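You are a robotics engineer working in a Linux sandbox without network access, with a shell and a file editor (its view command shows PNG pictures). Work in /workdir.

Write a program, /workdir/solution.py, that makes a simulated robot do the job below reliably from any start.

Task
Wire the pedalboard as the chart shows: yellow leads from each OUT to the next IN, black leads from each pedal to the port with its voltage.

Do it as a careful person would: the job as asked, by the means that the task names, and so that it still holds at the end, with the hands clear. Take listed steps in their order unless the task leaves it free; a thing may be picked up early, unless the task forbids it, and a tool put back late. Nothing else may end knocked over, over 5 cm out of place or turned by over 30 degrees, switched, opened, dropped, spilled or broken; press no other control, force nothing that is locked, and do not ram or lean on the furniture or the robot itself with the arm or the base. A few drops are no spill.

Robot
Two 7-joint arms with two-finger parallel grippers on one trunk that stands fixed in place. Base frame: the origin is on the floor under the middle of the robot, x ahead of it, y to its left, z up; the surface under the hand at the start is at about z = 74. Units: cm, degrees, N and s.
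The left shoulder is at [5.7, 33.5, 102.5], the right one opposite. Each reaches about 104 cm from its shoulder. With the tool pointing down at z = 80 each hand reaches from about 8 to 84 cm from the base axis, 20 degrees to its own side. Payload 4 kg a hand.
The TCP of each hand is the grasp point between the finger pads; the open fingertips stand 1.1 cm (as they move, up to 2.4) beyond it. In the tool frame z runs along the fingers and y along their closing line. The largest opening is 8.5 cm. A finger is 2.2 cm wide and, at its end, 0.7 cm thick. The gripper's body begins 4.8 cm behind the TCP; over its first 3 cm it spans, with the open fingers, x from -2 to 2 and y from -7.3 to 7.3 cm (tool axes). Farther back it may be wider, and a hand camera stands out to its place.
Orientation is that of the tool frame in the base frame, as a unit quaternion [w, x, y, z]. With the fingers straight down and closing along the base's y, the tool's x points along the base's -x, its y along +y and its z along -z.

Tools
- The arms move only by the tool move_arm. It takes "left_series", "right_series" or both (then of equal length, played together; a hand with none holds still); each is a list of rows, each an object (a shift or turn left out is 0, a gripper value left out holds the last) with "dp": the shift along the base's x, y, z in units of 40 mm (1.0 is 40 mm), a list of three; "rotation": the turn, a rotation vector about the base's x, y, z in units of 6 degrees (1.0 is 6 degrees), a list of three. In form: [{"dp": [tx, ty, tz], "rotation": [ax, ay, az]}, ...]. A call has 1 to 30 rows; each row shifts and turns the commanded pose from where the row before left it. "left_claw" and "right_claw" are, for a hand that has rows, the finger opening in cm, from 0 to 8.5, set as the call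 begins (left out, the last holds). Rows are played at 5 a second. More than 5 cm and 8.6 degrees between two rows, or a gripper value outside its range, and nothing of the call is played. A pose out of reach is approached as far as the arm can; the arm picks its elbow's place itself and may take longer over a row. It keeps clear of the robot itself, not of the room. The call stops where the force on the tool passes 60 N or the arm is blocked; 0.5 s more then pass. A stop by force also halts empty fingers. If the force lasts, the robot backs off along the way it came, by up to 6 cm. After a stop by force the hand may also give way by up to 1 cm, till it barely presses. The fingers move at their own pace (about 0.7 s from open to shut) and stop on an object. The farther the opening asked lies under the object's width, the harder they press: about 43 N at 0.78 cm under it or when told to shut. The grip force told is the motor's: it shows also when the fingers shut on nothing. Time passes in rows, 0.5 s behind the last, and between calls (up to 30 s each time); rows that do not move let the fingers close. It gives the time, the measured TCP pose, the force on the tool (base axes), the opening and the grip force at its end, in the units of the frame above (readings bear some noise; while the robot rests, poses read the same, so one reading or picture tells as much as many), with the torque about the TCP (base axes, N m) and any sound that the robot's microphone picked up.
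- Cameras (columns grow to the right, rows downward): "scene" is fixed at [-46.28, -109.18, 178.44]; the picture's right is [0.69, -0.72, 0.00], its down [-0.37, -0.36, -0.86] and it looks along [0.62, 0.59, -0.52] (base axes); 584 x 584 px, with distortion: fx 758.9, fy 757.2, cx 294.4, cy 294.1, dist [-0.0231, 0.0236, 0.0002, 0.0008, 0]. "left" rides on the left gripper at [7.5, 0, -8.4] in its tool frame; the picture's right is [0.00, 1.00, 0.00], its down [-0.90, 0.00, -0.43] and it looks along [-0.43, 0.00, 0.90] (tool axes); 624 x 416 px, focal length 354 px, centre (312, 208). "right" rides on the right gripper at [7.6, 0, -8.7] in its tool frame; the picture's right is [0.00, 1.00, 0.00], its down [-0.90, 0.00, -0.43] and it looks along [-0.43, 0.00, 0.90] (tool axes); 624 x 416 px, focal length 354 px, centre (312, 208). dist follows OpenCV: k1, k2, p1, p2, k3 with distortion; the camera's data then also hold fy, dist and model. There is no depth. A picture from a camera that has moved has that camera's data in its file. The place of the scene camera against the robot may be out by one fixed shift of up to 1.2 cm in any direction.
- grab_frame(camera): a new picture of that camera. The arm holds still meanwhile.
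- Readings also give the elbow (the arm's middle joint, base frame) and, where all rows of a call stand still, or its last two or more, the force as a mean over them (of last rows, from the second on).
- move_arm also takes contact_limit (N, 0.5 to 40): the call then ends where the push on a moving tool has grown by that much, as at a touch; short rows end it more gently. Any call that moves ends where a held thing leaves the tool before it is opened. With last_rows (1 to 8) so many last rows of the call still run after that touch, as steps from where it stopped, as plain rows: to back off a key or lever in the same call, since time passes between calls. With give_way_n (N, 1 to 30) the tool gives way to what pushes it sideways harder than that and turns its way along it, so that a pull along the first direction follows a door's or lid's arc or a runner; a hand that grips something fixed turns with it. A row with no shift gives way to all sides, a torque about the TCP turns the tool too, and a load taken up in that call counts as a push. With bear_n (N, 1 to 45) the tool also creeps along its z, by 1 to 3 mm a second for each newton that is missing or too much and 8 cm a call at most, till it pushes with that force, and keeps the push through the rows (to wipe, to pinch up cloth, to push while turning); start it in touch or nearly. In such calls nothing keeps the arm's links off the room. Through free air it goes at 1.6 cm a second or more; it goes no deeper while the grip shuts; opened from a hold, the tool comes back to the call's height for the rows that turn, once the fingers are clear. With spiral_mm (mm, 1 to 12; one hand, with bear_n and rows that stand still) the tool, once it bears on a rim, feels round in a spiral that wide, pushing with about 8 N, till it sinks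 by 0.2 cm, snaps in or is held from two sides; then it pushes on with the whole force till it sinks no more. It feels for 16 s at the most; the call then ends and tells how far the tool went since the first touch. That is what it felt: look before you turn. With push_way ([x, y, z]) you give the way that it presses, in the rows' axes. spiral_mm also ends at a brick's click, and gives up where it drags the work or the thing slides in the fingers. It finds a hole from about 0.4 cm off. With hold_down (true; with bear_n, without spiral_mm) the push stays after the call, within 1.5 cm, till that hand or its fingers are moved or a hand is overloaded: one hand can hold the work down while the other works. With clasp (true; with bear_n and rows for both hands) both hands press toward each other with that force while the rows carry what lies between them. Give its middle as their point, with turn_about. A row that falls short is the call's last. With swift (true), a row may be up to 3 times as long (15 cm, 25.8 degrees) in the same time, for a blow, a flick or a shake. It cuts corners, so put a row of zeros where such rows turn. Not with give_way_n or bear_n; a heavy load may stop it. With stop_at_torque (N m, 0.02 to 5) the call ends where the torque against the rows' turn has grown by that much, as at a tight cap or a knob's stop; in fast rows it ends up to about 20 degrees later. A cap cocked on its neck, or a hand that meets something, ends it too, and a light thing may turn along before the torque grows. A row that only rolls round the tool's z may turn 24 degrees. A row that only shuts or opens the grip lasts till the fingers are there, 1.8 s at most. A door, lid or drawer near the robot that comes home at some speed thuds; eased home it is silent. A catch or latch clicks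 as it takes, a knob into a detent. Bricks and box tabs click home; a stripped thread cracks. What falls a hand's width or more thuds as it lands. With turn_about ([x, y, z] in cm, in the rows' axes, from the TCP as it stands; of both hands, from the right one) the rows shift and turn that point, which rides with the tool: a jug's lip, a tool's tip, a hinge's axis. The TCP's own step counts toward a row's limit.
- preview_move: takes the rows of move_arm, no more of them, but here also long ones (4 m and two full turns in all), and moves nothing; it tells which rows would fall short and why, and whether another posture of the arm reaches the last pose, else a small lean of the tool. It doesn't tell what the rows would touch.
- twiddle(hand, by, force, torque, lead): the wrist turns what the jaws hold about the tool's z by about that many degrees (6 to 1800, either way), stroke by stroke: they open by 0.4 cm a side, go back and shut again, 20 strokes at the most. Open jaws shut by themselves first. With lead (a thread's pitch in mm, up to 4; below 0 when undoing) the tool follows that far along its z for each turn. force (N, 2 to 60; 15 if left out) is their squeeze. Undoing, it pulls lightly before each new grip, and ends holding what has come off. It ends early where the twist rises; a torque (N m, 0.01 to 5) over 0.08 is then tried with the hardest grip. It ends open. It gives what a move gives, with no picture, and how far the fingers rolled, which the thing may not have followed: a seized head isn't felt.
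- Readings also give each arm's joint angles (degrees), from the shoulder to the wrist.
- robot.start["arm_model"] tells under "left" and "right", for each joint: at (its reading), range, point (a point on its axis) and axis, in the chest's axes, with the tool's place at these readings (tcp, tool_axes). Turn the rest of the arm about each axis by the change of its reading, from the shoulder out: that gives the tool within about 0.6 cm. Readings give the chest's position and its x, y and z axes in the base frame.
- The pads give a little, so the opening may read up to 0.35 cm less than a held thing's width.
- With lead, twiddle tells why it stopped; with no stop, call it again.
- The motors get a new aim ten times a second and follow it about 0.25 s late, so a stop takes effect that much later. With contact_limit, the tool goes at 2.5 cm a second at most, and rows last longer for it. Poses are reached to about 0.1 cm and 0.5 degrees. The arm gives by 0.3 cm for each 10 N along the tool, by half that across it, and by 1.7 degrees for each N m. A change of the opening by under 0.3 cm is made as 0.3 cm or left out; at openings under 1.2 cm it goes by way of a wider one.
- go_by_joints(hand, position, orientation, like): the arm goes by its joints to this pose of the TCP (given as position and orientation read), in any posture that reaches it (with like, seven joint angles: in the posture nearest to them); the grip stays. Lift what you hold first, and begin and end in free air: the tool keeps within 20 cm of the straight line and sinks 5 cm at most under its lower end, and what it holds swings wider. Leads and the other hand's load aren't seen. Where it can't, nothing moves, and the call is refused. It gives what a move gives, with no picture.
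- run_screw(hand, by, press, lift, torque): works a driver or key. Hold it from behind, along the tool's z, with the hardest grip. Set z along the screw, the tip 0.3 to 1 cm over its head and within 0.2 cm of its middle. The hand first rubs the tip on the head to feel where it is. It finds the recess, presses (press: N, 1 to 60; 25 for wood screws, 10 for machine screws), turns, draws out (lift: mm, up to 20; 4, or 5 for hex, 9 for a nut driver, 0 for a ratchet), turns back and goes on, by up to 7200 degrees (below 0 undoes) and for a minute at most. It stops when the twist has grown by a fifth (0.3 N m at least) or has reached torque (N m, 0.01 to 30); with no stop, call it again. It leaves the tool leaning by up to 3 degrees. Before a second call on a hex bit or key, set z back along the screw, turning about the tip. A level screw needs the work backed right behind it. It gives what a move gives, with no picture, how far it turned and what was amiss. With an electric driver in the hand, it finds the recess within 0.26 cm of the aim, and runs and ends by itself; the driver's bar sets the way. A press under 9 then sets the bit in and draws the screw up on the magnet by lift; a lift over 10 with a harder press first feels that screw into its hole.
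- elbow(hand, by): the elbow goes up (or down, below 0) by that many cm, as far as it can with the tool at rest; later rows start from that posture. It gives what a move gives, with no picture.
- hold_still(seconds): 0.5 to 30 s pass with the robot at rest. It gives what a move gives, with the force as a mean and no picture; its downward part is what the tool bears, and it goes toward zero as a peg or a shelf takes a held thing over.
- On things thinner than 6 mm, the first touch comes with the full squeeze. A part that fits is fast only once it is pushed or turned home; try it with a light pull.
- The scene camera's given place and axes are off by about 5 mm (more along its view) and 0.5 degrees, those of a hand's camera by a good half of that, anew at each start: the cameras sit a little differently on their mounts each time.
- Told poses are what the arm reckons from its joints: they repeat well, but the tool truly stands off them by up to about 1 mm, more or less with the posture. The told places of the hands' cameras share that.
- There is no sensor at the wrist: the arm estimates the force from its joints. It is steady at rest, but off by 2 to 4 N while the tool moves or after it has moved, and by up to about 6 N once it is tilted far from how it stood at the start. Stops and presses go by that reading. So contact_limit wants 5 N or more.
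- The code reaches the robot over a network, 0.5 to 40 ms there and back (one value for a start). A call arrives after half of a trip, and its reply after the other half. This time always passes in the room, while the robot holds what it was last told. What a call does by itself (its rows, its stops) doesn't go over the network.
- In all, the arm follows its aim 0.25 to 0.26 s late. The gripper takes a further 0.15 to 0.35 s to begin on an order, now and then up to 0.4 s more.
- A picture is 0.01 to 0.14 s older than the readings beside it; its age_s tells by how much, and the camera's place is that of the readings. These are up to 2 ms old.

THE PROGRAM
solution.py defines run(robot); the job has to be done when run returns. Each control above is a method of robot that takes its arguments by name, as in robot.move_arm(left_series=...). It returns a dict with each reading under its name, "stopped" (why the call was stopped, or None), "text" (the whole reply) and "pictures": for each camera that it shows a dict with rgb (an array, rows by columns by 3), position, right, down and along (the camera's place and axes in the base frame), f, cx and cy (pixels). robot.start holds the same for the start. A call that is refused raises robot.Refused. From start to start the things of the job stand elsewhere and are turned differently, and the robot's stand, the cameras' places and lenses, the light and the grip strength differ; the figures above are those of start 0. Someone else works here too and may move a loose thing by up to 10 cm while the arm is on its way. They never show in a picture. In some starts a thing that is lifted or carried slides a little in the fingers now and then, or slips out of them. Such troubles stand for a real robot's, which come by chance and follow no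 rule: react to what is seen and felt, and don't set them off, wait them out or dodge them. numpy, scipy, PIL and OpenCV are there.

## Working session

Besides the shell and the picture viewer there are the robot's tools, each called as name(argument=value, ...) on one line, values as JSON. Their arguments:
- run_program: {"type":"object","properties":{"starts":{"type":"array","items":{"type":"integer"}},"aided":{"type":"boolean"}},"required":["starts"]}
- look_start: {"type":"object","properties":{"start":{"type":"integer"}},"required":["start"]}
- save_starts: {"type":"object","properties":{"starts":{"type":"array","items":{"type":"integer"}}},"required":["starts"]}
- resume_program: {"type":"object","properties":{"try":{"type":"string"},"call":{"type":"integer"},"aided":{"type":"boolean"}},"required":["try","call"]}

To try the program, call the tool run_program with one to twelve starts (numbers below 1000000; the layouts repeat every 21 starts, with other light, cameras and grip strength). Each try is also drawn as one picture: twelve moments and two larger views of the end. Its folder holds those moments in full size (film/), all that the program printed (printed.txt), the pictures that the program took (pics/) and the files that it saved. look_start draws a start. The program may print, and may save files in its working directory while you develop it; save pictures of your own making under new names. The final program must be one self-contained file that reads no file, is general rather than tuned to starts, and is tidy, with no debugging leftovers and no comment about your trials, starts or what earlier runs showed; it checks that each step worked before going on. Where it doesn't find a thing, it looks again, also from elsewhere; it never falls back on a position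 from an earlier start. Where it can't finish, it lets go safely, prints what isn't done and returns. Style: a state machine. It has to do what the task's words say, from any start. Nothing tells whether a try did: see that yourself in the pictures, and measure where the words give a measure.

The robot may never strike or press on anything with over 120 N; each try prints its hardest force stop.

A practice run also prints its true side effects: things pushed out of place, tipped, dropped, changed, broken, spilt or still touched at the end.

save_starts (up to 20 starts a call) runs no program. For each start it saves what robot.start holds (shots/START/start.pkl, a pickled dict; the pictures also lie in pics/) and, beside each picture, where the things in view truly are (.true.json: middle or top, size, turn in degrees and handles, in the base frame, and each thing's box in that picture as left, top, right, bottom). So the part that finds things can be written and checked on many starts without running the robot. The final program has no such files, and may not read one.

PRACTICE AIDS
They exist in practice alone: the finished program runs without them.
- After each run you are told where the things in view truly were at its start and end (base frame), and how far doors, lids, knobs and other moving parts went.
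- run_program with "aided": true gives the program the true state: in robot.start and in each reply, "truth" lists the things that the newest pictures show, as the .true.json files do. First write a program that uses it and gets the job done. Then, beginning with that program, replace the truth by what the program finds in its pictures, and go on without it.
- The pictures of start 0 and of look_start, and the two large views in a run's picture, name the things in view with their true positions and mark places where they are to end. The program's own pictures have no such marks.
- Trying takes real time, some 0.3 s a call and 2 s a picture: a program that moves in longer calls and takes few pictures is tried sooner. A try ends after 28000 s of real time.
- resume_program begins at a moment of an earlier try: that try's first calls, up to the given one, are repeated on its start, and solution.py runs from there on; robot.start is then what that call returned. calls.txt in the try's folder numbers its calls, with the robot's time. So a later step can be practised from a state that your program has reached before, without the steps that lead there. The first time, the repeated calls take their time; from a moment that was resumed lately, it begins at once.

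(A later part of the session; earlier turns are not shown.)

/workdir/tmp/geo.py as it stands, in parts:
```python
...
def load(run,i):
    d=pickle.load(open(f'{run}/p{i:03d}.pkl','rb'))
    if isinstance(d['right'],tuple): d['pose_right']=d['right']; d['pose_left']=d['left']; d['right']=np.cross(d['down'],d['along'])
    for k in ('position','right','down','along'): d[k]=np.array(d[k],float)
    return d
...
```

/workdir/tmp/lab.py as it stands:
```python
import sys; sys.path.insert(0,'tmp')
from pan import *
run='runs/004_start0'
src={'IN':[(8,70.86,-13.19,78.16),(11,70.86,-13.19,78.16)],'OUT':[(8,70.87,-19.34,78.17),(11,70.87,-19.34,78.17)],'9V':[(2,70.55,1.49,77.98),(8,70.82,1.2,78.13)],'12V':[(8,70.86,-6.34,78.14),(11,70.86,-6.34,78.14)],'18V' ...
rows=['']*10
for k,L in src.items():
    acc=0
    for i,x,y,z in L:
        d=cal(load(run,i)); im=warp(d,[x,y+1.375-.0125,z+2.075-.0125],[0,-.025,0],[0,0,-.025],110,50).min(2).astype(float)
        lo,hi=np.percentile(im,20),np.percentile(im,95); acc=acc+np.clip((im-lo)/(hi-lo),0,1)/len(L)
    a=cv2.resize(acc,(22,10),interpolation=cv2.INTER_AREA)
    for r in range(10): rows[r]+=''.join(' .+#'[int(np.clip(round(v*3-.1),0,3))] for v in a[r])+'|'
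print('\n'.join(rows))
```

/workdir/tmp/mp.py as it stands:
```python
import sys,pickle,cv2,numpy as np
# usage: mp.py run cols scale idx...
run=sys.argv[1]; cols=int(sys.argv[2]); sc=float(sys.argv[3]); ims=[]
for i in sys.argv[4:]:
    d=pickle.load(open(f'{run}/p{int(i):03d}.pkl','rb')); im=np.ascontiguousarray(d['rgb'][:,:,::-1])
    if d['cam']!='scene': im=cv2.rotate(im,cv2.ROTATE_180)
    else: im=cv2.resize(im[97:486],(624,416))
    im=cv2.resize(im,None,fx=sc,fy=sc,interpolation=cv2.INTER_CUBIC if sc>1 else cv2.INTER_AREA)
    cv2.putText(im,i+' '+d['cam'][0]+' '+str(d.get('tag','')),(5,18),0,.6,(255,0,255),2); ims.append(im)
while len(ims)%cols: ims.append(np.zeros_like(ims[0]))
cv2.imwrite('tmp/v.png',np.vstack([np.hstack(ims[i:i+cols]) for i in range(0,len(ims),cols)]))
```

View /workdir/start0/pics/000_scene.png

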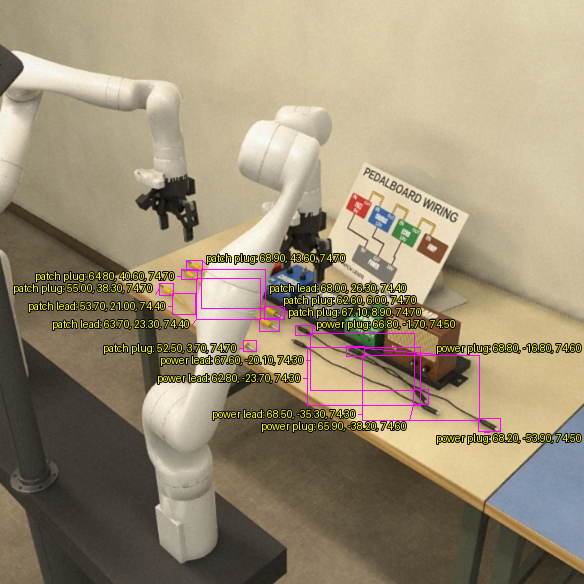

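```bash
cd /workdir && python3 tmp/mp.py runs/006_start0 3 1 9 15 16 28 34 41 && python3 tmp/lab.py && cat shots/0/pics/*scene*.true.json | head -60; ls shots/0 shots/0/pics; cat runs/006_start0/printed.txt | tail -30 | cut -c1-250
```

```text
                      |                      |                      |                      |                      |
      .. .+   +.      |  .++.  ..   ......++ |      +++ .+.  .+.    |   .+.   ++. ..   ..  |   .+.  .+++ ++   ++  |
      ++ +#+  #.      | +#++#+ .#   #++++#++.|     +#+#+.#+  +#     |  .##.  #++#..#.  ++  |  +##. .#++#..#.  ++  |
      ++ ++#. #.      | #+  .#..#   ++  +#   |     ++ .#.++  ++     |  ..#.  .  ++ #. .#.  |  ..#. .#. +. +. .#.  |
      ++ ++++ #.      |.#.   ++.#   #+  +#   |     ++.+#..#..#.     |    #.    .#. ++ .#   |    #.  ++++  ++ ++   |
      ++ ++.#.#.      |.#.   ++.#   #+  .#   |     .##+#. +.++      |    #.   +#.  .#.++   |    #+  ++++. .#.+.   |
      ++ ++ ++#.      | ++  .#..#. .#.  .#   |      . +#  ++++      |    #.  .#.    +++.   |    ++ .#. ++  +++.   |
      ++ #+ .##.      | .#++#+  +#+#+.  +#   |     +#+#+  .##.      |  ..#+..#+...  +#+    |  .+#++.#++#+  +#+    |
      ++ +.  .+.      |  .++.    .+..   ..   |      +++    +.       |  +++++.+++++  .+.    |  +++++ .++.   .+.    |
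                      |                      |                      |                      |                      |
{"time_s": 0.0, "things": [{"name": "patch lead", "centre": [53.7, 21.0, 74.4], "corners": [[54.8, 34.9, 74.7], [52.7, 7.0, 74.7], [52.7, 7.0, 74.7], [54.8, 34.9, 74.7]], "top_z": 74.7, "box": [172, 293, 195, 314]}, {"name": "patch plug", "centre": [55.0, 38.3, 74.7], "size": [1.4, 1.4, 7.1], "yaw": -4.0, "tilt": 90, "foot_top_z": [74.0, 75.4], "box": [159, 283, 173, 295]}, {"name": "patch plug", "centre": [52.5, 3.7, 74.7], "size": [1.4, 1.4, 7.1], "yaw": -4.0, "tilt": 90, "foot_top_z": [74.0, 75.4], "box": [243, 340, 256, 351]}, {"name": "patch lead", "centre": [68.0, 26.3, 74.4], "corners": [[68.8, 40.2, 74.7], [67.2, 12.3, 74.7], [67.2, 12.3, 74.7], [68.8, 40.2, 74.7]], "top_z": 74.7, "box": [201, 269, 265, 308]}, {"name": "patch plug", "centre": [68.9, 43.6, 74.7], "size": [1.4, 1.4, 7.1], "yaw": -3.0, "tilt": 90, "foot_top_z": [74.0, 75.4], "box": [186, 260, 202, 270]}, {"name": "patch plug", "centre": [67.1, 8.9, 74.7], "size": [1.4, 1.4, 7.1], "yaw": -3.0, "tilt": 90, "foot_top_z": [74.0, 75.4], "box": [264, 306, 284, 319]}, {"name": "patch lead", "centre": [63.7, 23.3, 74.4], "corners": [[64.6, 37.3, 74.7], [62.8, 9.4, 74.7], [62.8, 9.4, 74.7], [64.6, 37.3, 74.7]], "top_z": 74.7, "box": [196, 278, 260, 319]}, {"name": "patch plug", "centre": [64.8, 40.6, 74.7], "size": [1.4, 1.4, 7.1], "yaw": -4.0, "tilt": 90, "foot_top_z": [74.0, 75.4], "box": [181, 269, 197, 279]}, {"name": "patch plug", "centre": [62.6, 6.0, 74.7], "size": [1.4, 1.4, 7.1], "yaw": -4.0, "tilt": 90, "foot_top_z": [74.0, 75.4], "box": [259, 318, 279, 331]}, {"name": "power lead", "centre": [67.6, -20.1, 74.3], "corners": [[66.8, -4.0, 74.5], [66.8, -4.0, 74.5], [66.7, -36.0, 74.6],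 [66.7, -36.0, 74.6]], "top_z": 74.7, "box": [310, 333, 414, 390]}, {"name": "power plug", "centre": [66.8, -1.7, 74.5], "size": [1.1, 1.1, 5.0], "yaw": 0.0, "tilt": 90, "foot_top_z": [73.9, 75.2], "box": [295, 325, 312, 335]}, {"name": "power plug", "centre": [65.9, -38.2, 74.6], "size": [1.1, 1.1, 5.0], "yaw": -19.0, "tilt": 88, "foot_top_z": [73.8, 75.3], "box": [413, 389, 428, 404]}, {"name": "power lead", "centre": [68.5, -35.3, 74.3], "corners": [[68.8, -19.1, 74.7], [68.8, -19.1, 74.7], [68.2, -51.6, 74.5], [68.2, -51.6, 74.5]], "top_z": 74.7, "box": [362, 355, 479, 420]}, {"name": "power plug", "centre": [68.8, -16.8, 74.6], "size": [1.1, 1.1, 5.0], "yaw": 1.0, "tilt": 88, "foot_top_z": [73.8, 75.4], "box": [346, 346, 364, 356]}, {"name": "power plug", "centre": [68.2, -53.9, 74.5], "size": [1.1, 1.1, 5.0], "yaw": -1.0, "tilt": 90, "foot_top_z": [73.9, 75.2], "box": [478, 418, 500, 431]}, {"name": "power lead", "centre": [62.8, -23.7, 74.3], "corners": [[62.0, -7.5, 74.5], [62.0, -7.5, 74.5], [63.6, -39.9, 74.5], [63.6, -39.9, 74.5]], "top_z": 74.5, "box": [307, 347, 420, 405]}]}shots/0:
pics
start.pkl

shots/0/pics:
000_left.json
000_left.png
000_left.true.json
000_right.json
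000_right.png
000_right.true.json
000_scene.json
000_scene.png
000_scene.true.json
[('patch plug', [69.7, 20.3, 78.1], -90.0, 91)]
t=228.6 r [ 69.76 -16.28  89.89] err [ 0.    0.   -0.11] [-1.2 -0.2  0. ] F [1.3, -1.0, 0.9] op 1.89 stop  ['stops so far: 2, the hardest at 80 N']
t=230.4 r [ 68.77 -16.23  95.79] err [ 0.01  0.05 -0.21] [-1.2 -0.2  0. ] F [0.2, -1.4, -0.5] op 1.89 stop  ['stops so far: 2, the hardest at 80 N']
pic 33 right off wall 0.8
t=232.1 r [ 56.01  -4.93 100.79] err [ 0.01  0.07 -0.21] [-0.9 -0.7  0.5] F [0.1, 0.6, -0.8] op 8.52 stop  ['stops so far: 2, the hardest at 80 N']
pic 34 right top wall 0.7
plug patch plug [52.5  3.7 74.7] 266.0 90 -95.19442890773476
t=235.9 r [52.62  5.75 88.48] err [-0.03 -0.03 -0.13] [-0.1  0.9 -0. ] F [-0.3, -0.7, 0.1] op 2.61 stop  ['stops so far: 2, the hardest at 80 N']
t=237.0 r [52.63  5.72 81.51] err [-0.02 -0.06 -0.1 ] [-0.3  0.9  0.1] F [-1.0, -0.6, 0.2] op 2.61 stop  ['stops so far: 2, the hardest at 80 N']
pic 35 right hover wall 0.8
t=237.9 r [52.55  5.78 77.26] err [-0.1  -0.   -0.15] [-0.3  0.9  0.1] F [-0.8, 0.3, -1.1] op 2.61 stop  ['stops so far: 2, the hardest at 80 N']
t=239.6 r [52.64  5.79 76.67] err [-0.01  0.01  0.36] [-0.1  0.9  0.1] F [-0.6, -0.6, 0.3] op 2.55 stop stopped in row 5 (right hand): the force ['stops so far: 2, the hardest at 80 N']
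t=240.3 r [52.62  5.78 76.76] err [-0.03 -0.   -0.03] [-0.2  0.1  0.1] F [-0.1, 0.0, -0.9] op 2.61 stop  ['stops so far: 2, the hardest at 80 N']
t=241.6 r [52.62  5.78 76.77] err [-0.03 -0.   -0.02] [-0.2  0.1  0.1] F [0.0, -0.1, -0.8] op 1.41 stop  ['stops so far: 2, the hardest at 80 N']
pic 36 right shut wall 0.8
t=242.5 r [52.65  5.73 82.74] err [ 0.   -0.05 -0.05] [-0.   0.3  0.1] F [-1.6, 0.8, -0.7] op 1.41 stop  ['stops so far: 2, the hardest at 80 N']
t=246.2 r [ 61.28 -26.53  83.27] err [0.06 0.07 0.05] [ 0.1 -0.1  0.1] F [2.0, 0.0, 0.7] op 1.41 stop  ['stops so far: 2, the hardest at 80 N']
t=247.9 r [ 63.24 -26.58  80.36] err [0.02 0.02 0.14] [ 0.1 -0.3 -0.1] F [-1.0, 0.4, 0.5] op 1.41 stop  ['stops so far: 2, the hardest at 80 N']
pic 37 right pre wall 0.7
t=248.6 r [ 64.69 -26.56  80.31] err [-0.03  0.04  0.09] [ 0.  -0.1 -0.1] F [-0.4, -1.3, 2.1] op 1.41 stop  ['stops so far: 2, the hardest at 80 N']
t=252.7 r [ 68.2  -26.64  80.09] err [-1.52 -0.04 -0.13] [-0.1  0.8 -0.1] F [-2.8, -1.7, -1.4] op 1.35 stop stopped in row 17 (right hand): the forc ['heard: snap', 'stops so far: 2, the hardest at 80 N']
depth [ 2.98 -0.04 -0.13]
pic 38 right in wall 0.8
[('patch plug', [70.2, -26.6, 78.1], 90.0, 91), ('patch plug', [69.7, 20.3, 78.1], -90.0, 91)]
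pic 39 scene  wall 0.9
t=253.8 r [ 68.22 -26.5   80.3 ] err [0.02 0.14 0.21] [ 0.3 -1.1  0.2] F [2.4, -0.2, -0.2] op 2.25 stop  ['stops so far: 2, the hardest at 80 N']
t=255.0 r [ 67.29 -26.54  86.31] err [0.09 0.1  0.22] [ 0.3 -1.1  0.2] F [0.2, 0.3, -1.7] op 2.25 stop  ['stops so far: 2, the hardest at 80 N']
pic 40 right off wall 0.8
t=257.9 r [ 56.12 -11.94 101.13] err [0.12 0.06 0.13] [ 0.3 -1.   0.1] F [0.3, 0.1, 2.5] op 8.52 stop  ['stops so far: 2, the hardest at 80 N']
pic 41 right top wall 0.7
```

View /workdir/tmp/v.png

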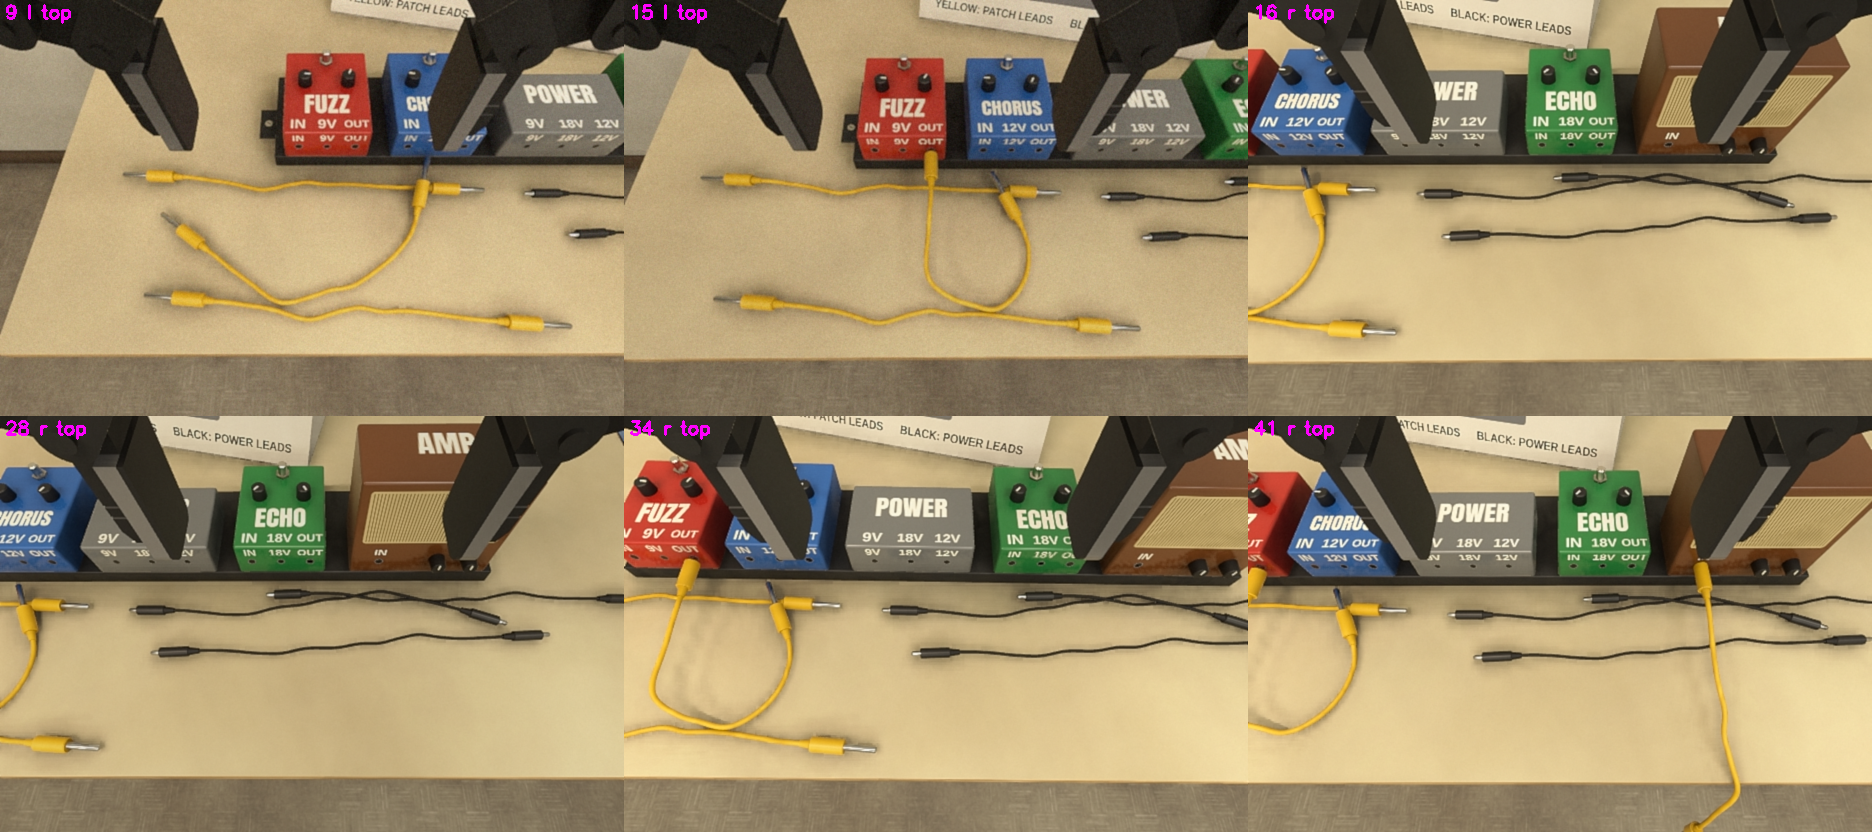

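```bash
cd /workdir && cat > tmp/lay.py <<'E'
import json,glob,numpy as np,cv2,math
ims=[]
for s in range(21):
    T={}
    for f in glob.glob(f'shots/{s}/pics/*.true.json'):
        for t in json.load(open(f))['things']: T[(t['name'],tuple(t['centre']))]=t
    im=np.full((200,620,3),255,np.uint8)
    P=lambda x,y:(int((80-y)*4),int((85-x)*4))
    if s==6: P=lambda x,y:(int((100-y)*4),int((75-x)*3))
    cv2.line(im,P(50,80),P(50,-80),(200,200,200)); cv2.line(im,P(85,0),P(35,0),(200,200,200))
    for t in T.values():
        c=t['centre']; col=(0,170,230) if 'patch' in t['name'] else (0,0,0)
        if 'plug' in t['name']:
            a=math.radians(t['yaw']+90); L=t['size'][2]/2
            cv2.line(im,P(c[0]-L*math.cos(a),c[1]-L*math.sin(a)),P(c[0]+L*math.cos(a),c[1]+L*math.sin(a)),col,4)
        elif 'lead' in t['name']:
            C=t['corners']; cv2.line(im,P(*C[0][:2]),P(*C[2][:2]),col,1)
    cv2.putText(im,str(s),(5,20),0,.7,(255,0,255),2); ims.append(im)
cv2.imwrite('tmp/v.png',np.vstack([np.hstack(ims[i:i+3]) for i in range(0,21,3)]))
E
python3 tmp/lay.py; cat > tmp/m2.py <<'E'
import pickle,cv2,numpy as np
ims=[]
for s in range(21):
    d=pickle.load(open(f'shots/{s}/start.pkl','rb')); P=d.get('pictures') or d
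    row=[cv2.resize(cv2.rotate(np.ascontiguousarray(P[c]['rgb'][:,:,::-1]),cv2.ROTATE_180),(312,208),interpolation=cv2.INTER_AREA) for c in('left','right')]
    im=np.hstack(row); cv2.putText(im,str(s),(5,20),0,.7,(255,0,255),2); ims.append(im)
    print(s,d['left_position'],d['right_position'],d['chest position'],np.round(d['chest axes'],2).tolist()[0],np.round(d['left_orientation'],2))
cv2.imwrite('tmp/v2.png',np.vstack([np.hstack(ims[i:i+3]) for i in range(0,21,3)]))
E
python3 tmp/m2.py
```

```text
0 [49.13, 23.27, 99.53] [52.24, -15.14, 102.49] [0.0, 0.02, 102.48] [1.0, 0.0, 0.0] [0. 0. 1. 0.]
1 [49.57, 22.33, 105.14] [47.42, -26.54, 106.54] [-0.02, -0.02, 102.49] [1.0, 0.0, 0.0] [0. 0. 1. 0.]
2 [42.28, 18.23, 109.27] [44.22, -12.46, 104.41] [-0.0, 0.0, 102.47] [1.0, 0.0, 0.0] [ 0. -0.  1.  0.]
3 [44.12, 13.07, 107.6] [41.76, -19.25, 108.71] [0.02, 0.03, 102.48] [1.0, 0.0, 0.0] [0. 0. 1. 0.]
4 [49.08, 23.37, 101.12] [43.12, -15.99, 109.25] [-0.0, -0.01, 102.48] [1.0, 0.0, 0.0] [0. 0. 1. 0.]
5 [50.21, 20.81, 98.75] [53.3, -33.0, 99.21] [0.02, 0.0, 102.48] [1.0, 0.0, 0.0] [0. 0. 1. 0.]
6 [44.65, 47.34, 109.42] [37.53, 2.75, 100.39] [-0.0, -0.0, 102.48] [1.0, -0.0, 0.0] [0. 0. 1. 0.]
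7 [44.35, 12.21, 103.88] [48.75, -24.14, 105.43] [-0.01, -0.0, 102.48] [1.0, 0.0, 0.0] [-0. -0.  1.  0.]
8 [51.61, 16.98, 102.21] [46.8, -27.78, 103.05] [-0.01, -0.01, 102.46] [1.0, 0.0, 0.0] [0. 0. 1. 0.]
9 [47.16, 27.04, 101.89] [43.28, -15.52, 105.56] [0.0, -0.0, 102.48] [1.0, 0.0, 0.0] [0. 0. 1. 0.]
10 [49.2, 23.06, 102.09] [49.74, -22.03, 102.9] [0.02, -0.01, 102.5] [1.0, 0.0, 0.0] [0. 0. 1. 0.]
11 [51.75, 34.51, 104.98] [50.9, -19.01, 104.6] [0.0, -0.01, 102.48] [1.0, 0.0, 0.0] [0. 0. 1. 0.]
12 [43.48, 14.88, 109.2] [43.28, -15.42, 104.96] [0.02, -0.0, 102.48] [1.0, 0.0, 0.0] [0. 0. 1. 0.]
13 [51.94, 15.83, 100.63] [50.3, -20.44, 102.33] [0.02, 0.02, 102.47] [1.0, 0.0, 0.0] [0. 0. 1. 0.]
14 [42.39, 17.79, 108.1] [50.4, -20.23, 99.24] [-0.0, -0.01, 102.49] [1.0, 0.0, 0.0] [0. 0. 1. 0.]
15 [52.39, 14.35, 102.54] [50.18, -37.57, 99.82] [0.01, -0.01, 102.48] [1.0, 0.0, 0.0] [0. 0. 1. 0.]
16 [49.4, 22.51, 100.63] [49.07, -23.26, 99.79] [0.02, 0.01, 102.46] [1.0, 0.0, 0.0] [0. 0. 1. 0.]
17 [43.09, 15.91, 107.42] [47.74, -26.02, 103.45] [0.01, 0.01, 102.48] [1.0, 0.0, 0.0] [0. 0. 1. 0.]
18 [50.88, 19.08, 101.93] [50.41, -20.31, 104.48] [0.01, 0.0, 102.49] [1.0, 0.0, 0.0] [0. 0. 1. 0.]
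19 [45.23, 8.07, 106.29] [50.39, -37.33, 101.73] [0.02, -0.01, 102.49] [1.0, 0.0, 0.0] [0. 0. 1. 0.]
20 [44.3, 12.45, 105.5] [52.07, -25.19, 100.88] [0.01, -0.01, 102.48] [1.0, 0.0, 0.0] [-0. -0.  1. -0.]
```

View /workdir/tmp/v.png

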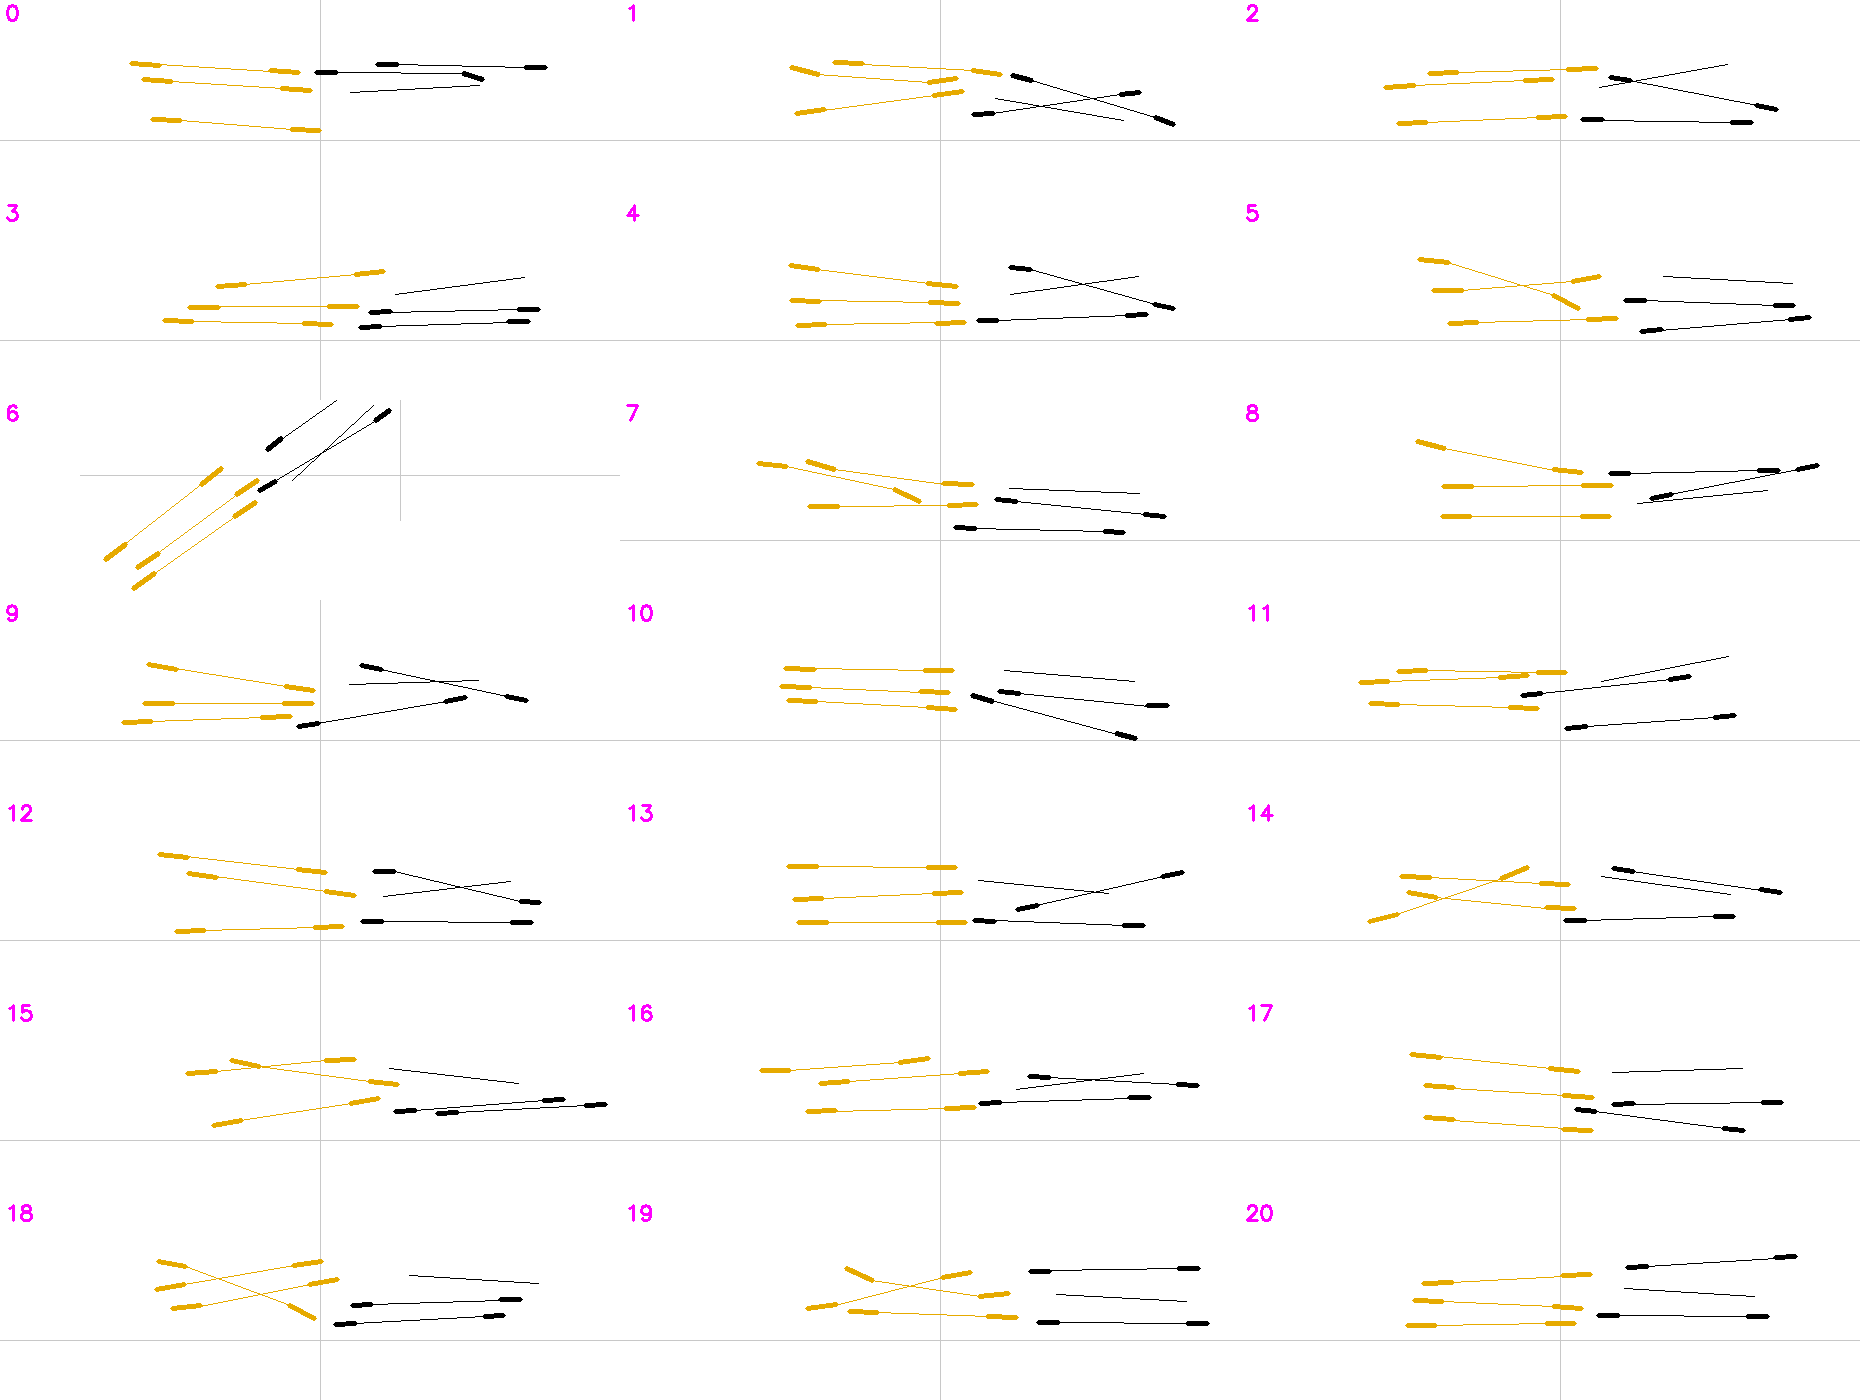

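View /workdir/tmp/v2.png

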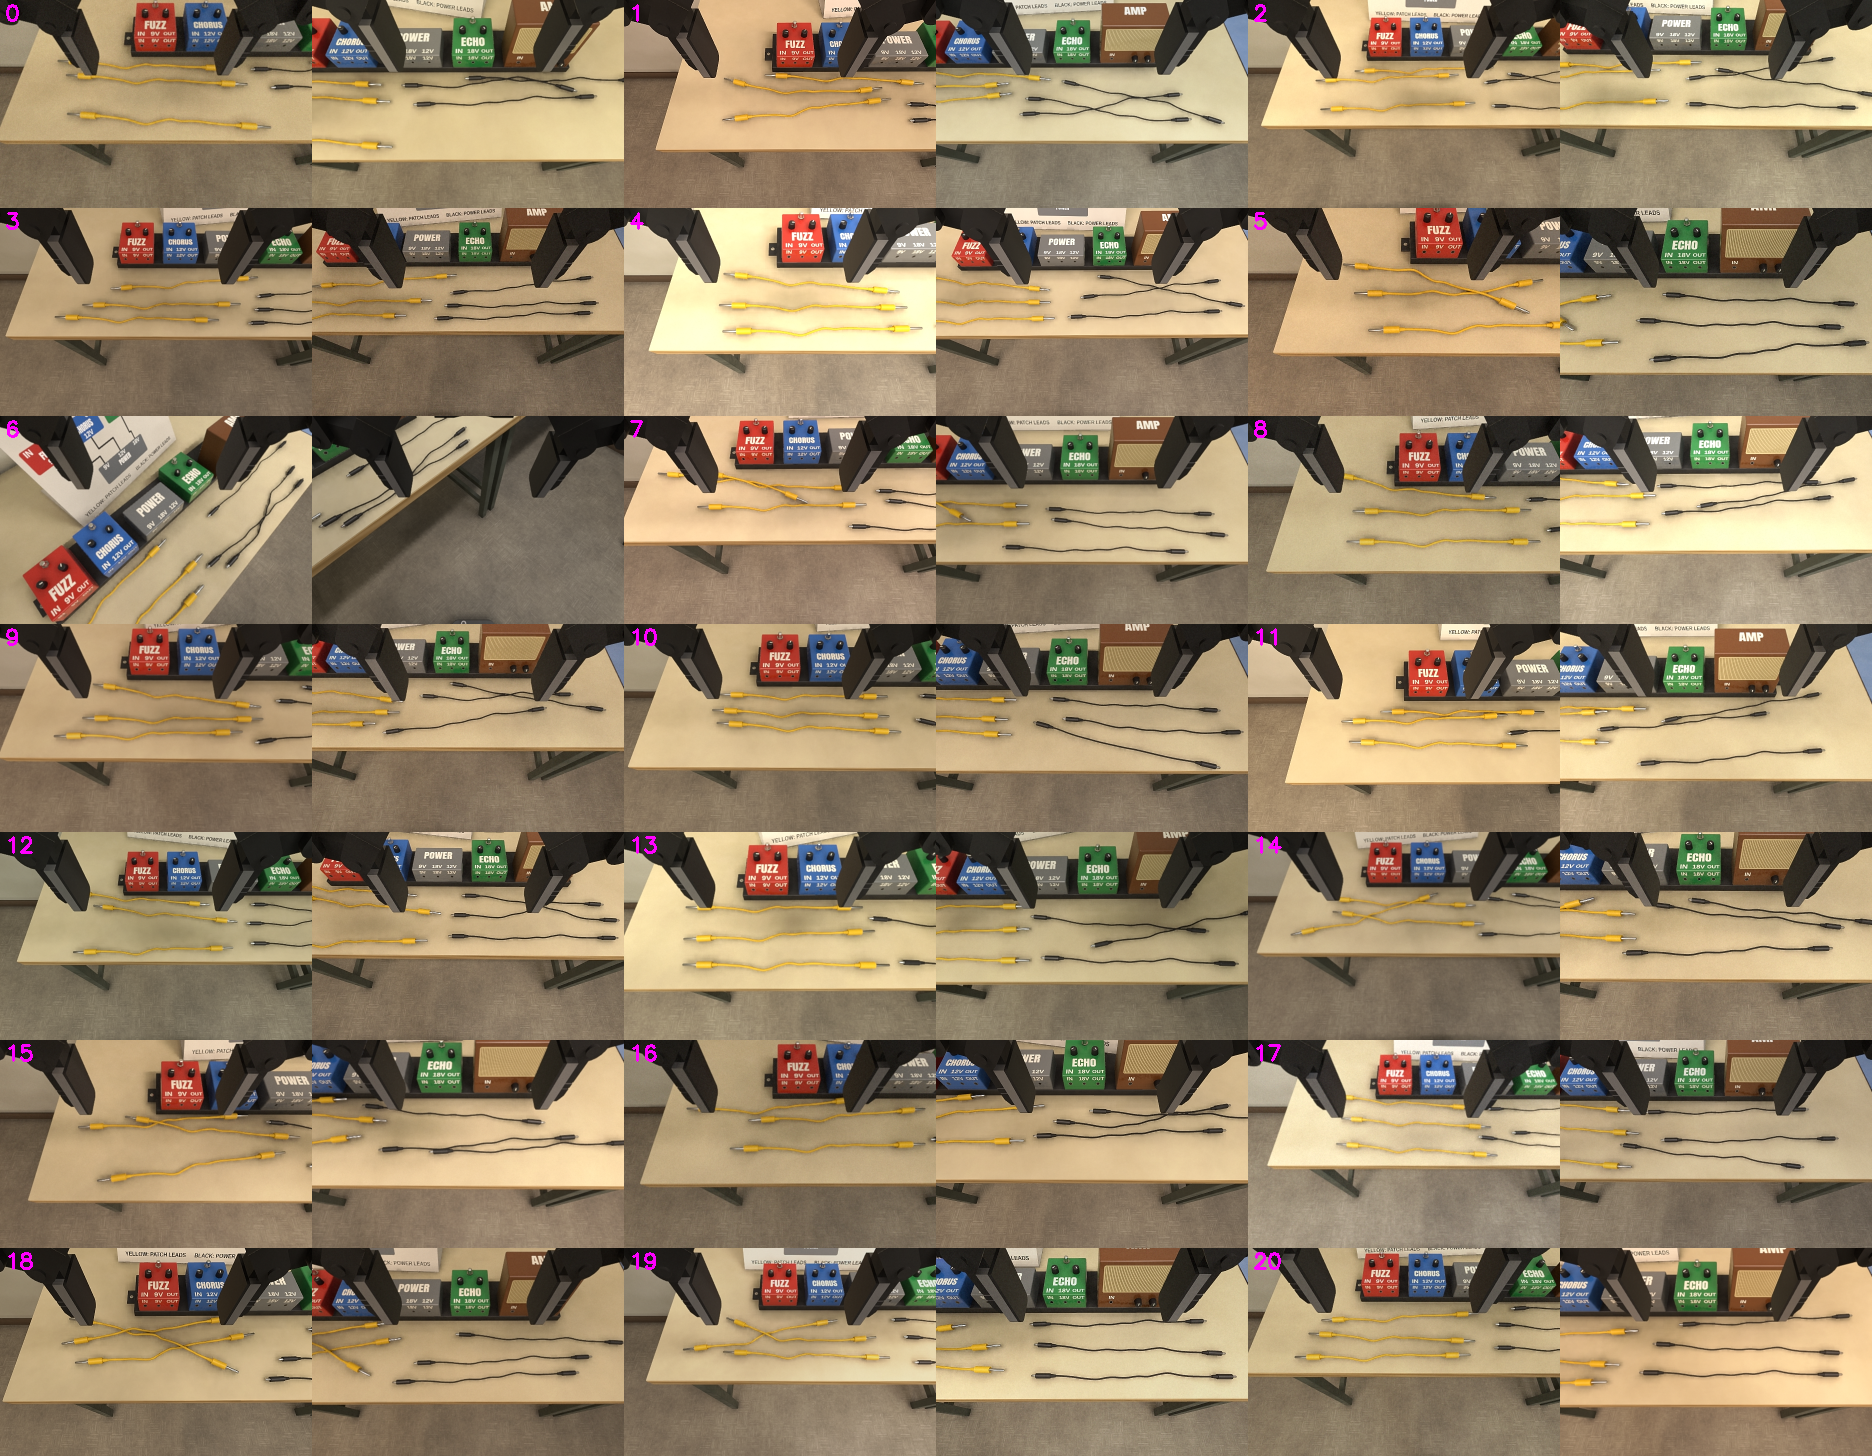

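```bash
cd /workdir && python3 - <<'E'
import pickle,numpy as np
d=pickle.load(open('shots/0/start.pkl','rb'))
for h in('left','right'):
    m=d['arm_model'][h]; print(h,m['range']); print(np.round(m['point'],1).tolist())
print([k for k in d])
print({k:(v if k!='rgb' else v.shape) for k,v in (d.get('pictures') or d)['left'].items()})
E
cat dev/e2.py; grep -h "t=" runs/004_start0/printed.txt | cut -c1-200 | head -24; ls runs/007_start0 | head -50; ls runs/007_start0/pics | head; head -20 runs/007_start0/calls.txt | cut -c1-200
```

```text
left [[-175.0, 175.0], [-126.0, 126.0], [-175.0, 175.0], [2.0, 145.0], [-175.0, 175.0], [-117.0, 117.0], [-175.0, 175.0]]
[[6.0, 33.0, -12.8], [5.7, 33.5, 0.0], [17.2, 40.5, 16.2], [28.6, 46.6, 32.8], [42.1, 31.0, 29.7], [49.1, 23.3, 28.0], [49.1, 23.3, 11.2]]
right [[-175.0, 175.0], [-126.0, 126.0], [-175.0, 175.0], [2.0, 145.0], [-175.0, 175.0], [-117.0, 117.0], [-175.0, 175.0]]
[[6.0, -33.0, -12.8], [6.0, -33.5, 0.0], [16.9, -34.2, 18.0], [27.4, -33.8, 36.2], [43.8, -21.2, 32.8], [52.2, -15.1, 31.0], [52.2, -15.1, 14.2]]
['stopped', 'text', 'time', 'left_position', 'left_orientation', 'left_force', 'left_moment', 'left_opening', 'left_grasp_force', 'left_joint angles', 'left_elbow', 'right_position', 'right_orientation', 'right_force', 'right_moment', 'right_opening', 'right_grasp_force', 'right_joint angles', 'right_elbow', 'chest position', 'chest axes', 'pictures', 'arm_model']
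{'position': array([ 41.49,  23.24, 107.95]), 'right': array([-1.e-03,  1.e+00, -1.e-04]), 'down': array([9.025e-01, 9.000e-04, 4.307e-01]), 'along': array([ 4.307e-01,  3.000e-04, -9.025e-01]), 'f': 354.4, 'cx': 312.0, 'cy': 208.0, 'age_s': 0.046, 'rgb': (416, 624, 3)}
def run(robot):
    b=Bot(robot)
    b.move('left',[50,28,100],tool(0,10)); flip(b,'left')
    b.move('right',[50,-28,100],tool(0,10)); flip(b,'right')
    for h,y,s in (('left',13,1),('right',-14,-1)):
        for yaw,tilt,dist in ((0,20,30),(-35,25,24),(0,45,24),(35,25,24),(0,0,27),(0,25,22)):
            p,R=view([71,y,78],yaw,tilt,dist,row=230)
            b.move(h,p,R); b.pic(h,'cal')
        b.move(h,[56,s*30,95],tool(0,10))
    b.move('left',[58.5,22,78],tool(0,0),claw=0)
    rep=b.move('left',[58.5,22,75],tool(0,0),step=.2,contact_limit=6); 
    print(b.take(robot.hold_still(seconds=.5))['left_force'],b.pose('left')[0])
    b.move('left',[58.5,22,79],tool(0,20),claw=1.4)
    rep=b.move('left',[58.5,22,75],tool(0,20),step=.2,contact_limit=6)
    print(b.take(robot.hold_still(seconds=.5))['left_force'],b.pose('left')[0])
    b.move('left',[58.5,22,79],tool(0,20),claw=3)
    rep=b.move('left',[58.5,22,75],tool(0,20),step=.2,contact_limit=6)
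    print(b.take(robot.hold_still(seconds=.5))['left_force'],b.pose('left')[0])
    b.move('left',[58.5,15,85],tool(0,20),claw=3)
    b.move('right',[58,-14,83],tool(90,50)); b.pic('right','side')
    b.move('right',[56,-25,92],tool(0,20))
    yaw=-94; d=np.array([math.cos(math.radians(yaw)),math.sin(math.radians(yaw)),0])
    c=np.array([62.6,6.0,74.7])-1.2*d
    R=tool(yaw,20); p=c-R@[0,0,2.15]
    b.move('left',p+[0,0,5],R); b.pic('left','hover')
    b.move('left',p,R,step=1.5); b.pic('left','down')
    b.move('left',p,R,claw=0); b.pic('left','shut')
    b.move('left',p+[0,0,5],R,step=1.5); b.pic('left','up'); b.pic('scene')
t=0.9 left at [49.94 28.01 99.97] err [-0.06  0.01 -0.03] rot [0.1 0.2 0. ] q [-42  35 -78  98  42  70 135] F [0.7, -3.8, -0.4] op 8.52 0.1 stop None wall 0.8 []
t=12.4 left at [49.93 27.99 99.96] err [-0.01 -0.02 -0.01] rot [ 0.4  0.1 -0.1] q [ -41   33  -76   98 -140  -68  -44] F [-0.1, -2.5, -0.3] op 8.52 0.0 stop None wall 0.0 []
t=14.1 right at [ 49.93 -28.01  99.97] err [-0.07 -0.01 -0.03] rot [-0.1 -0.1  0.1] q [-22  18 -38  99  16  58 158] F [0.5, 1.4, 0.7] op 8.52 0.1 stop None wall 2.3 []
t=24.8 right at [ 49.93 -27.99  99.96] err [ 0.    0.02 -0.01] rot [-0.2 -0.  -0. ] q [ -22   18  -38   99 -164  -58  -22] F [1.8, 0.2, 2.1] op 8.52 0.0 stop None wall 0.0 []
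t=26.8 left at [58.28 13.02 92.3 ] err [ 0.02  0.02 -0.03] rot [-0.6 -0.   0.1] q [  -9   42  -59   95 -120  -57  -70] F [-1.0, -4.0, 0.6] op 8.52 0.0 stop None wall 2.6 []
t=28.5 left at [63.61 18.24 87.71] err [0.05 0.03 0.07] rot [-0.1 -0.3 -0.1] q [ -28   55  -67   96 -114  -44  -26] F [-1.6, -3.4, 0.1] op 8.52 0.0 stop None wall 1.6 []
t=31.0 left at [59.14 13.07 83.83] err [-0.03  0.07 -0.12] rot [0.1 0.1 0. ] q [  -3   54  -54  120  -61  -63 -128] F [-1.6, -3.1, -1.1] op 8.52 0.1 stop None wall 2.3 []
t=33.0 left at [63.51  7.74 87.64] err [-0.05 -0.05 -0.  ] rot [-0.2  0.2  0. ] q [   9   59  -58   74 -106  -80 -108] F [-1.2, -2.5, -0.1] op 8.52 0.1 stop None wall 1.8 []
t=35.2 left at [65.35 13.05 93.19] err [-0.03  0.05 -0.01] rot [ 0.  -0.1  0.2] q [  -2   64  -72   51 -121  -94  -45] F [0.0, -2.5, 0.6] op 8.52 0.0 stop None wall 2.0 []
t=36.7 left at [63.56 12.96 86.61] err [ 0.03 -0.04  0.14] rot [ 0.2 -0.1  0. ] q [-11  57 -66  94 -97 -62 -81] F [0.1, -3.8, 0.2] op 8.52 0.0 stop None wall 1.5 []
t=38.6 left at [55.97 29.97 94.98] err [-0.03 -0.03 -0.02] rot [-0.1 -0.3 -0.4] q [ -39   51  -82   94 -121  -75  -51] F [0.2, -3.9, 0.9] op 8.52 0.0 stop None wall 1.8 []
t=41.1 right at [ 58.3  -14.16  92.39] err [ 0.04 -0.16  0.06] rot [ 0.  -0.  -0.1] q [   6   32  -28   96 -144  -43  -52] F [0.4, 3.0, -1.2] op 8.52 0.1 stop None wall 2.1 []
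t=43.0 right at [63.57 -8.68 87.66] err [0.01 0.11 0.02] rot [0.1 0.  0.1] q [  28   46  -11   76 -141  -56  -92] F [1.0, 0.1, 2.1] op 8.52 0.1 stop None wall 1.6 []
t=45.7 right at [ 59.15 -14.01  83.98] err [-0.02 -0.01  0.03] rot [ 0.  -0.1 -0.1] q [  32   38    0  122  -47  -30 -161] F [1.0, 0.8, 0.1] op 8.52 0.1 stop None wall 2.3 []
t=48.3 right at [ 63.59 -19.09  87.56] err [ 0.03  0.12 -0.08] rot [0.  0.2 0.2] q [   5   35   -4   97  -20   27 -136] F [-0.2, 0.6, 1.2] op 8.52 0.1 stop None wall 2.1 []
t=50.8 right at [ 65.29 -13.96  93.18] err [-0.09  0.04 -0.02] rot [ 0.1 -0.1 -0.1] q [  38   56   57   55  -44   88 -175] F [0.0, 0.8, 1.1] op 8.52 0.1 stop None wall 2.2 []
t=52.3 right at [ 63.58 -14.03  86.55] err [ 0.05 -0.03  0.08] rot [-0.3  0.2  0.2] q [  56   48   57   97  -56   37 -158] F [1.9, 0.3, -0.9] op 8.52 0.0 stop None wall 1.4 []
t=54.2 right at [ 55.94 -29.98  95.06] err [-0.06  0.02  0.06] rot [0.3 0.  0. ] q [  44   35   64   97  -39   61 -150] F [1.3, 0.2, 0.3] op 8.52 0.0 stop None wall 1.8 []
t=56.1 left at [58.53 21.97 78.04] err [ 0.03 -0.03  0.04] rot [0.  0.2 0.1] q [ -20   69  -68   85 -114  -72  -57] F [0.3, -1.1, 2.2] op 0.0 33.4 stop None wall 2.6 []
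t=58.9 left at [58.5  22.03 76.38] err [0.   0.03 1.38] rot [0.  0.1 0.1] q [ -20   70  -67   85 -113  -70  -58] F [0.2, -2.5, 3.1] op 0.0 33.5 stop stopped in row 12 (left hand): the force on the too
t=61.4 left at [58.5  22.   78.99] err [ 0.    0.   -0.01] rot [-0.  -0.1  0.1] q [-23  61 -64 108 -91 -55 -84] F [-0.4, -3.7, -0.1] op 1.41 0.1 stop None wall 2.0 []
t=64.9 left at [58.53 21.97 76.64] err [ 0.03 -0.03  1.64] rot [-0.  -0.   0.1] q [-22  62 -61 108 -88 -53 -87] F [0.0, -2.7, 0.3] op 1.41 0.1 stop stopped in row 15 (left hand): the force on the tool
t=67.1 left at [58.46 22.04 79.02] err [-0.04  0.04  0.02] rot [-0.1 -0.1 -0.4] q [-23  60 -63 108 -91 -54 -83] F [-0.3, -2.8, -0.7] op 3.0 0.1 stop None wall 1.6 []
t=70.5 left at [58.47 22.04 76.58] err [-0.03  0.04  1.58] rot [-0.1  0.3 -0.1] q [-22  62 -61 108 -88 -53 -86] F [1.6, -3.8, 1.3] op 3.0 0.1 stop stopped in row 15 (left hand): the force on the tool 
calls.txt
film
film.png
p000.pkl
p001.pkl
p002.pkl
p003.pkl
p004.pkl
p005.pkl
p006.pkl
p007.pkl
p008.pkl
p009.pkl
p010.pkl
p011.pkl
p012.pkl
p013.pkl
p014.pkl
p015.pkl
p016.pkl
p017.pkl
p018.pkl
p019.pkl
p020.pkl
p021.pkl
p022.pkl
p023.pkl
p024.pkl
p025.pkl
p026.pkl
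pics
printed.txt
solution.py
000_left.json
000_left.png
000_right.json
000_right.png
000_scene.json
000_scene.png
009_right.json
009_right.png
015_right.json
015_right.png
1 10.7 s go_by_joints
2 22.1 s go_by_joints
3 24.2 s move_arm
4 27.9 s move_arm
5 29.0 s move_arm
6 29.0 s grab_frame
7 29.9 s move_arm
8 31.6 s move_arm
9 32.3 s move_arm
10 33.6 s move_arm
11 33.6 s grab_frame
12 34.5 s move_arm
13 36.0 s move_arm
14 40.4 s move_arm
15 41.5 s move_arm
16 41.5 s grab_frame
17 42.4 s move_arm
18 46.1 s move_arm
19 46.1 s grab_frame
20 48.4 s move_arm
```

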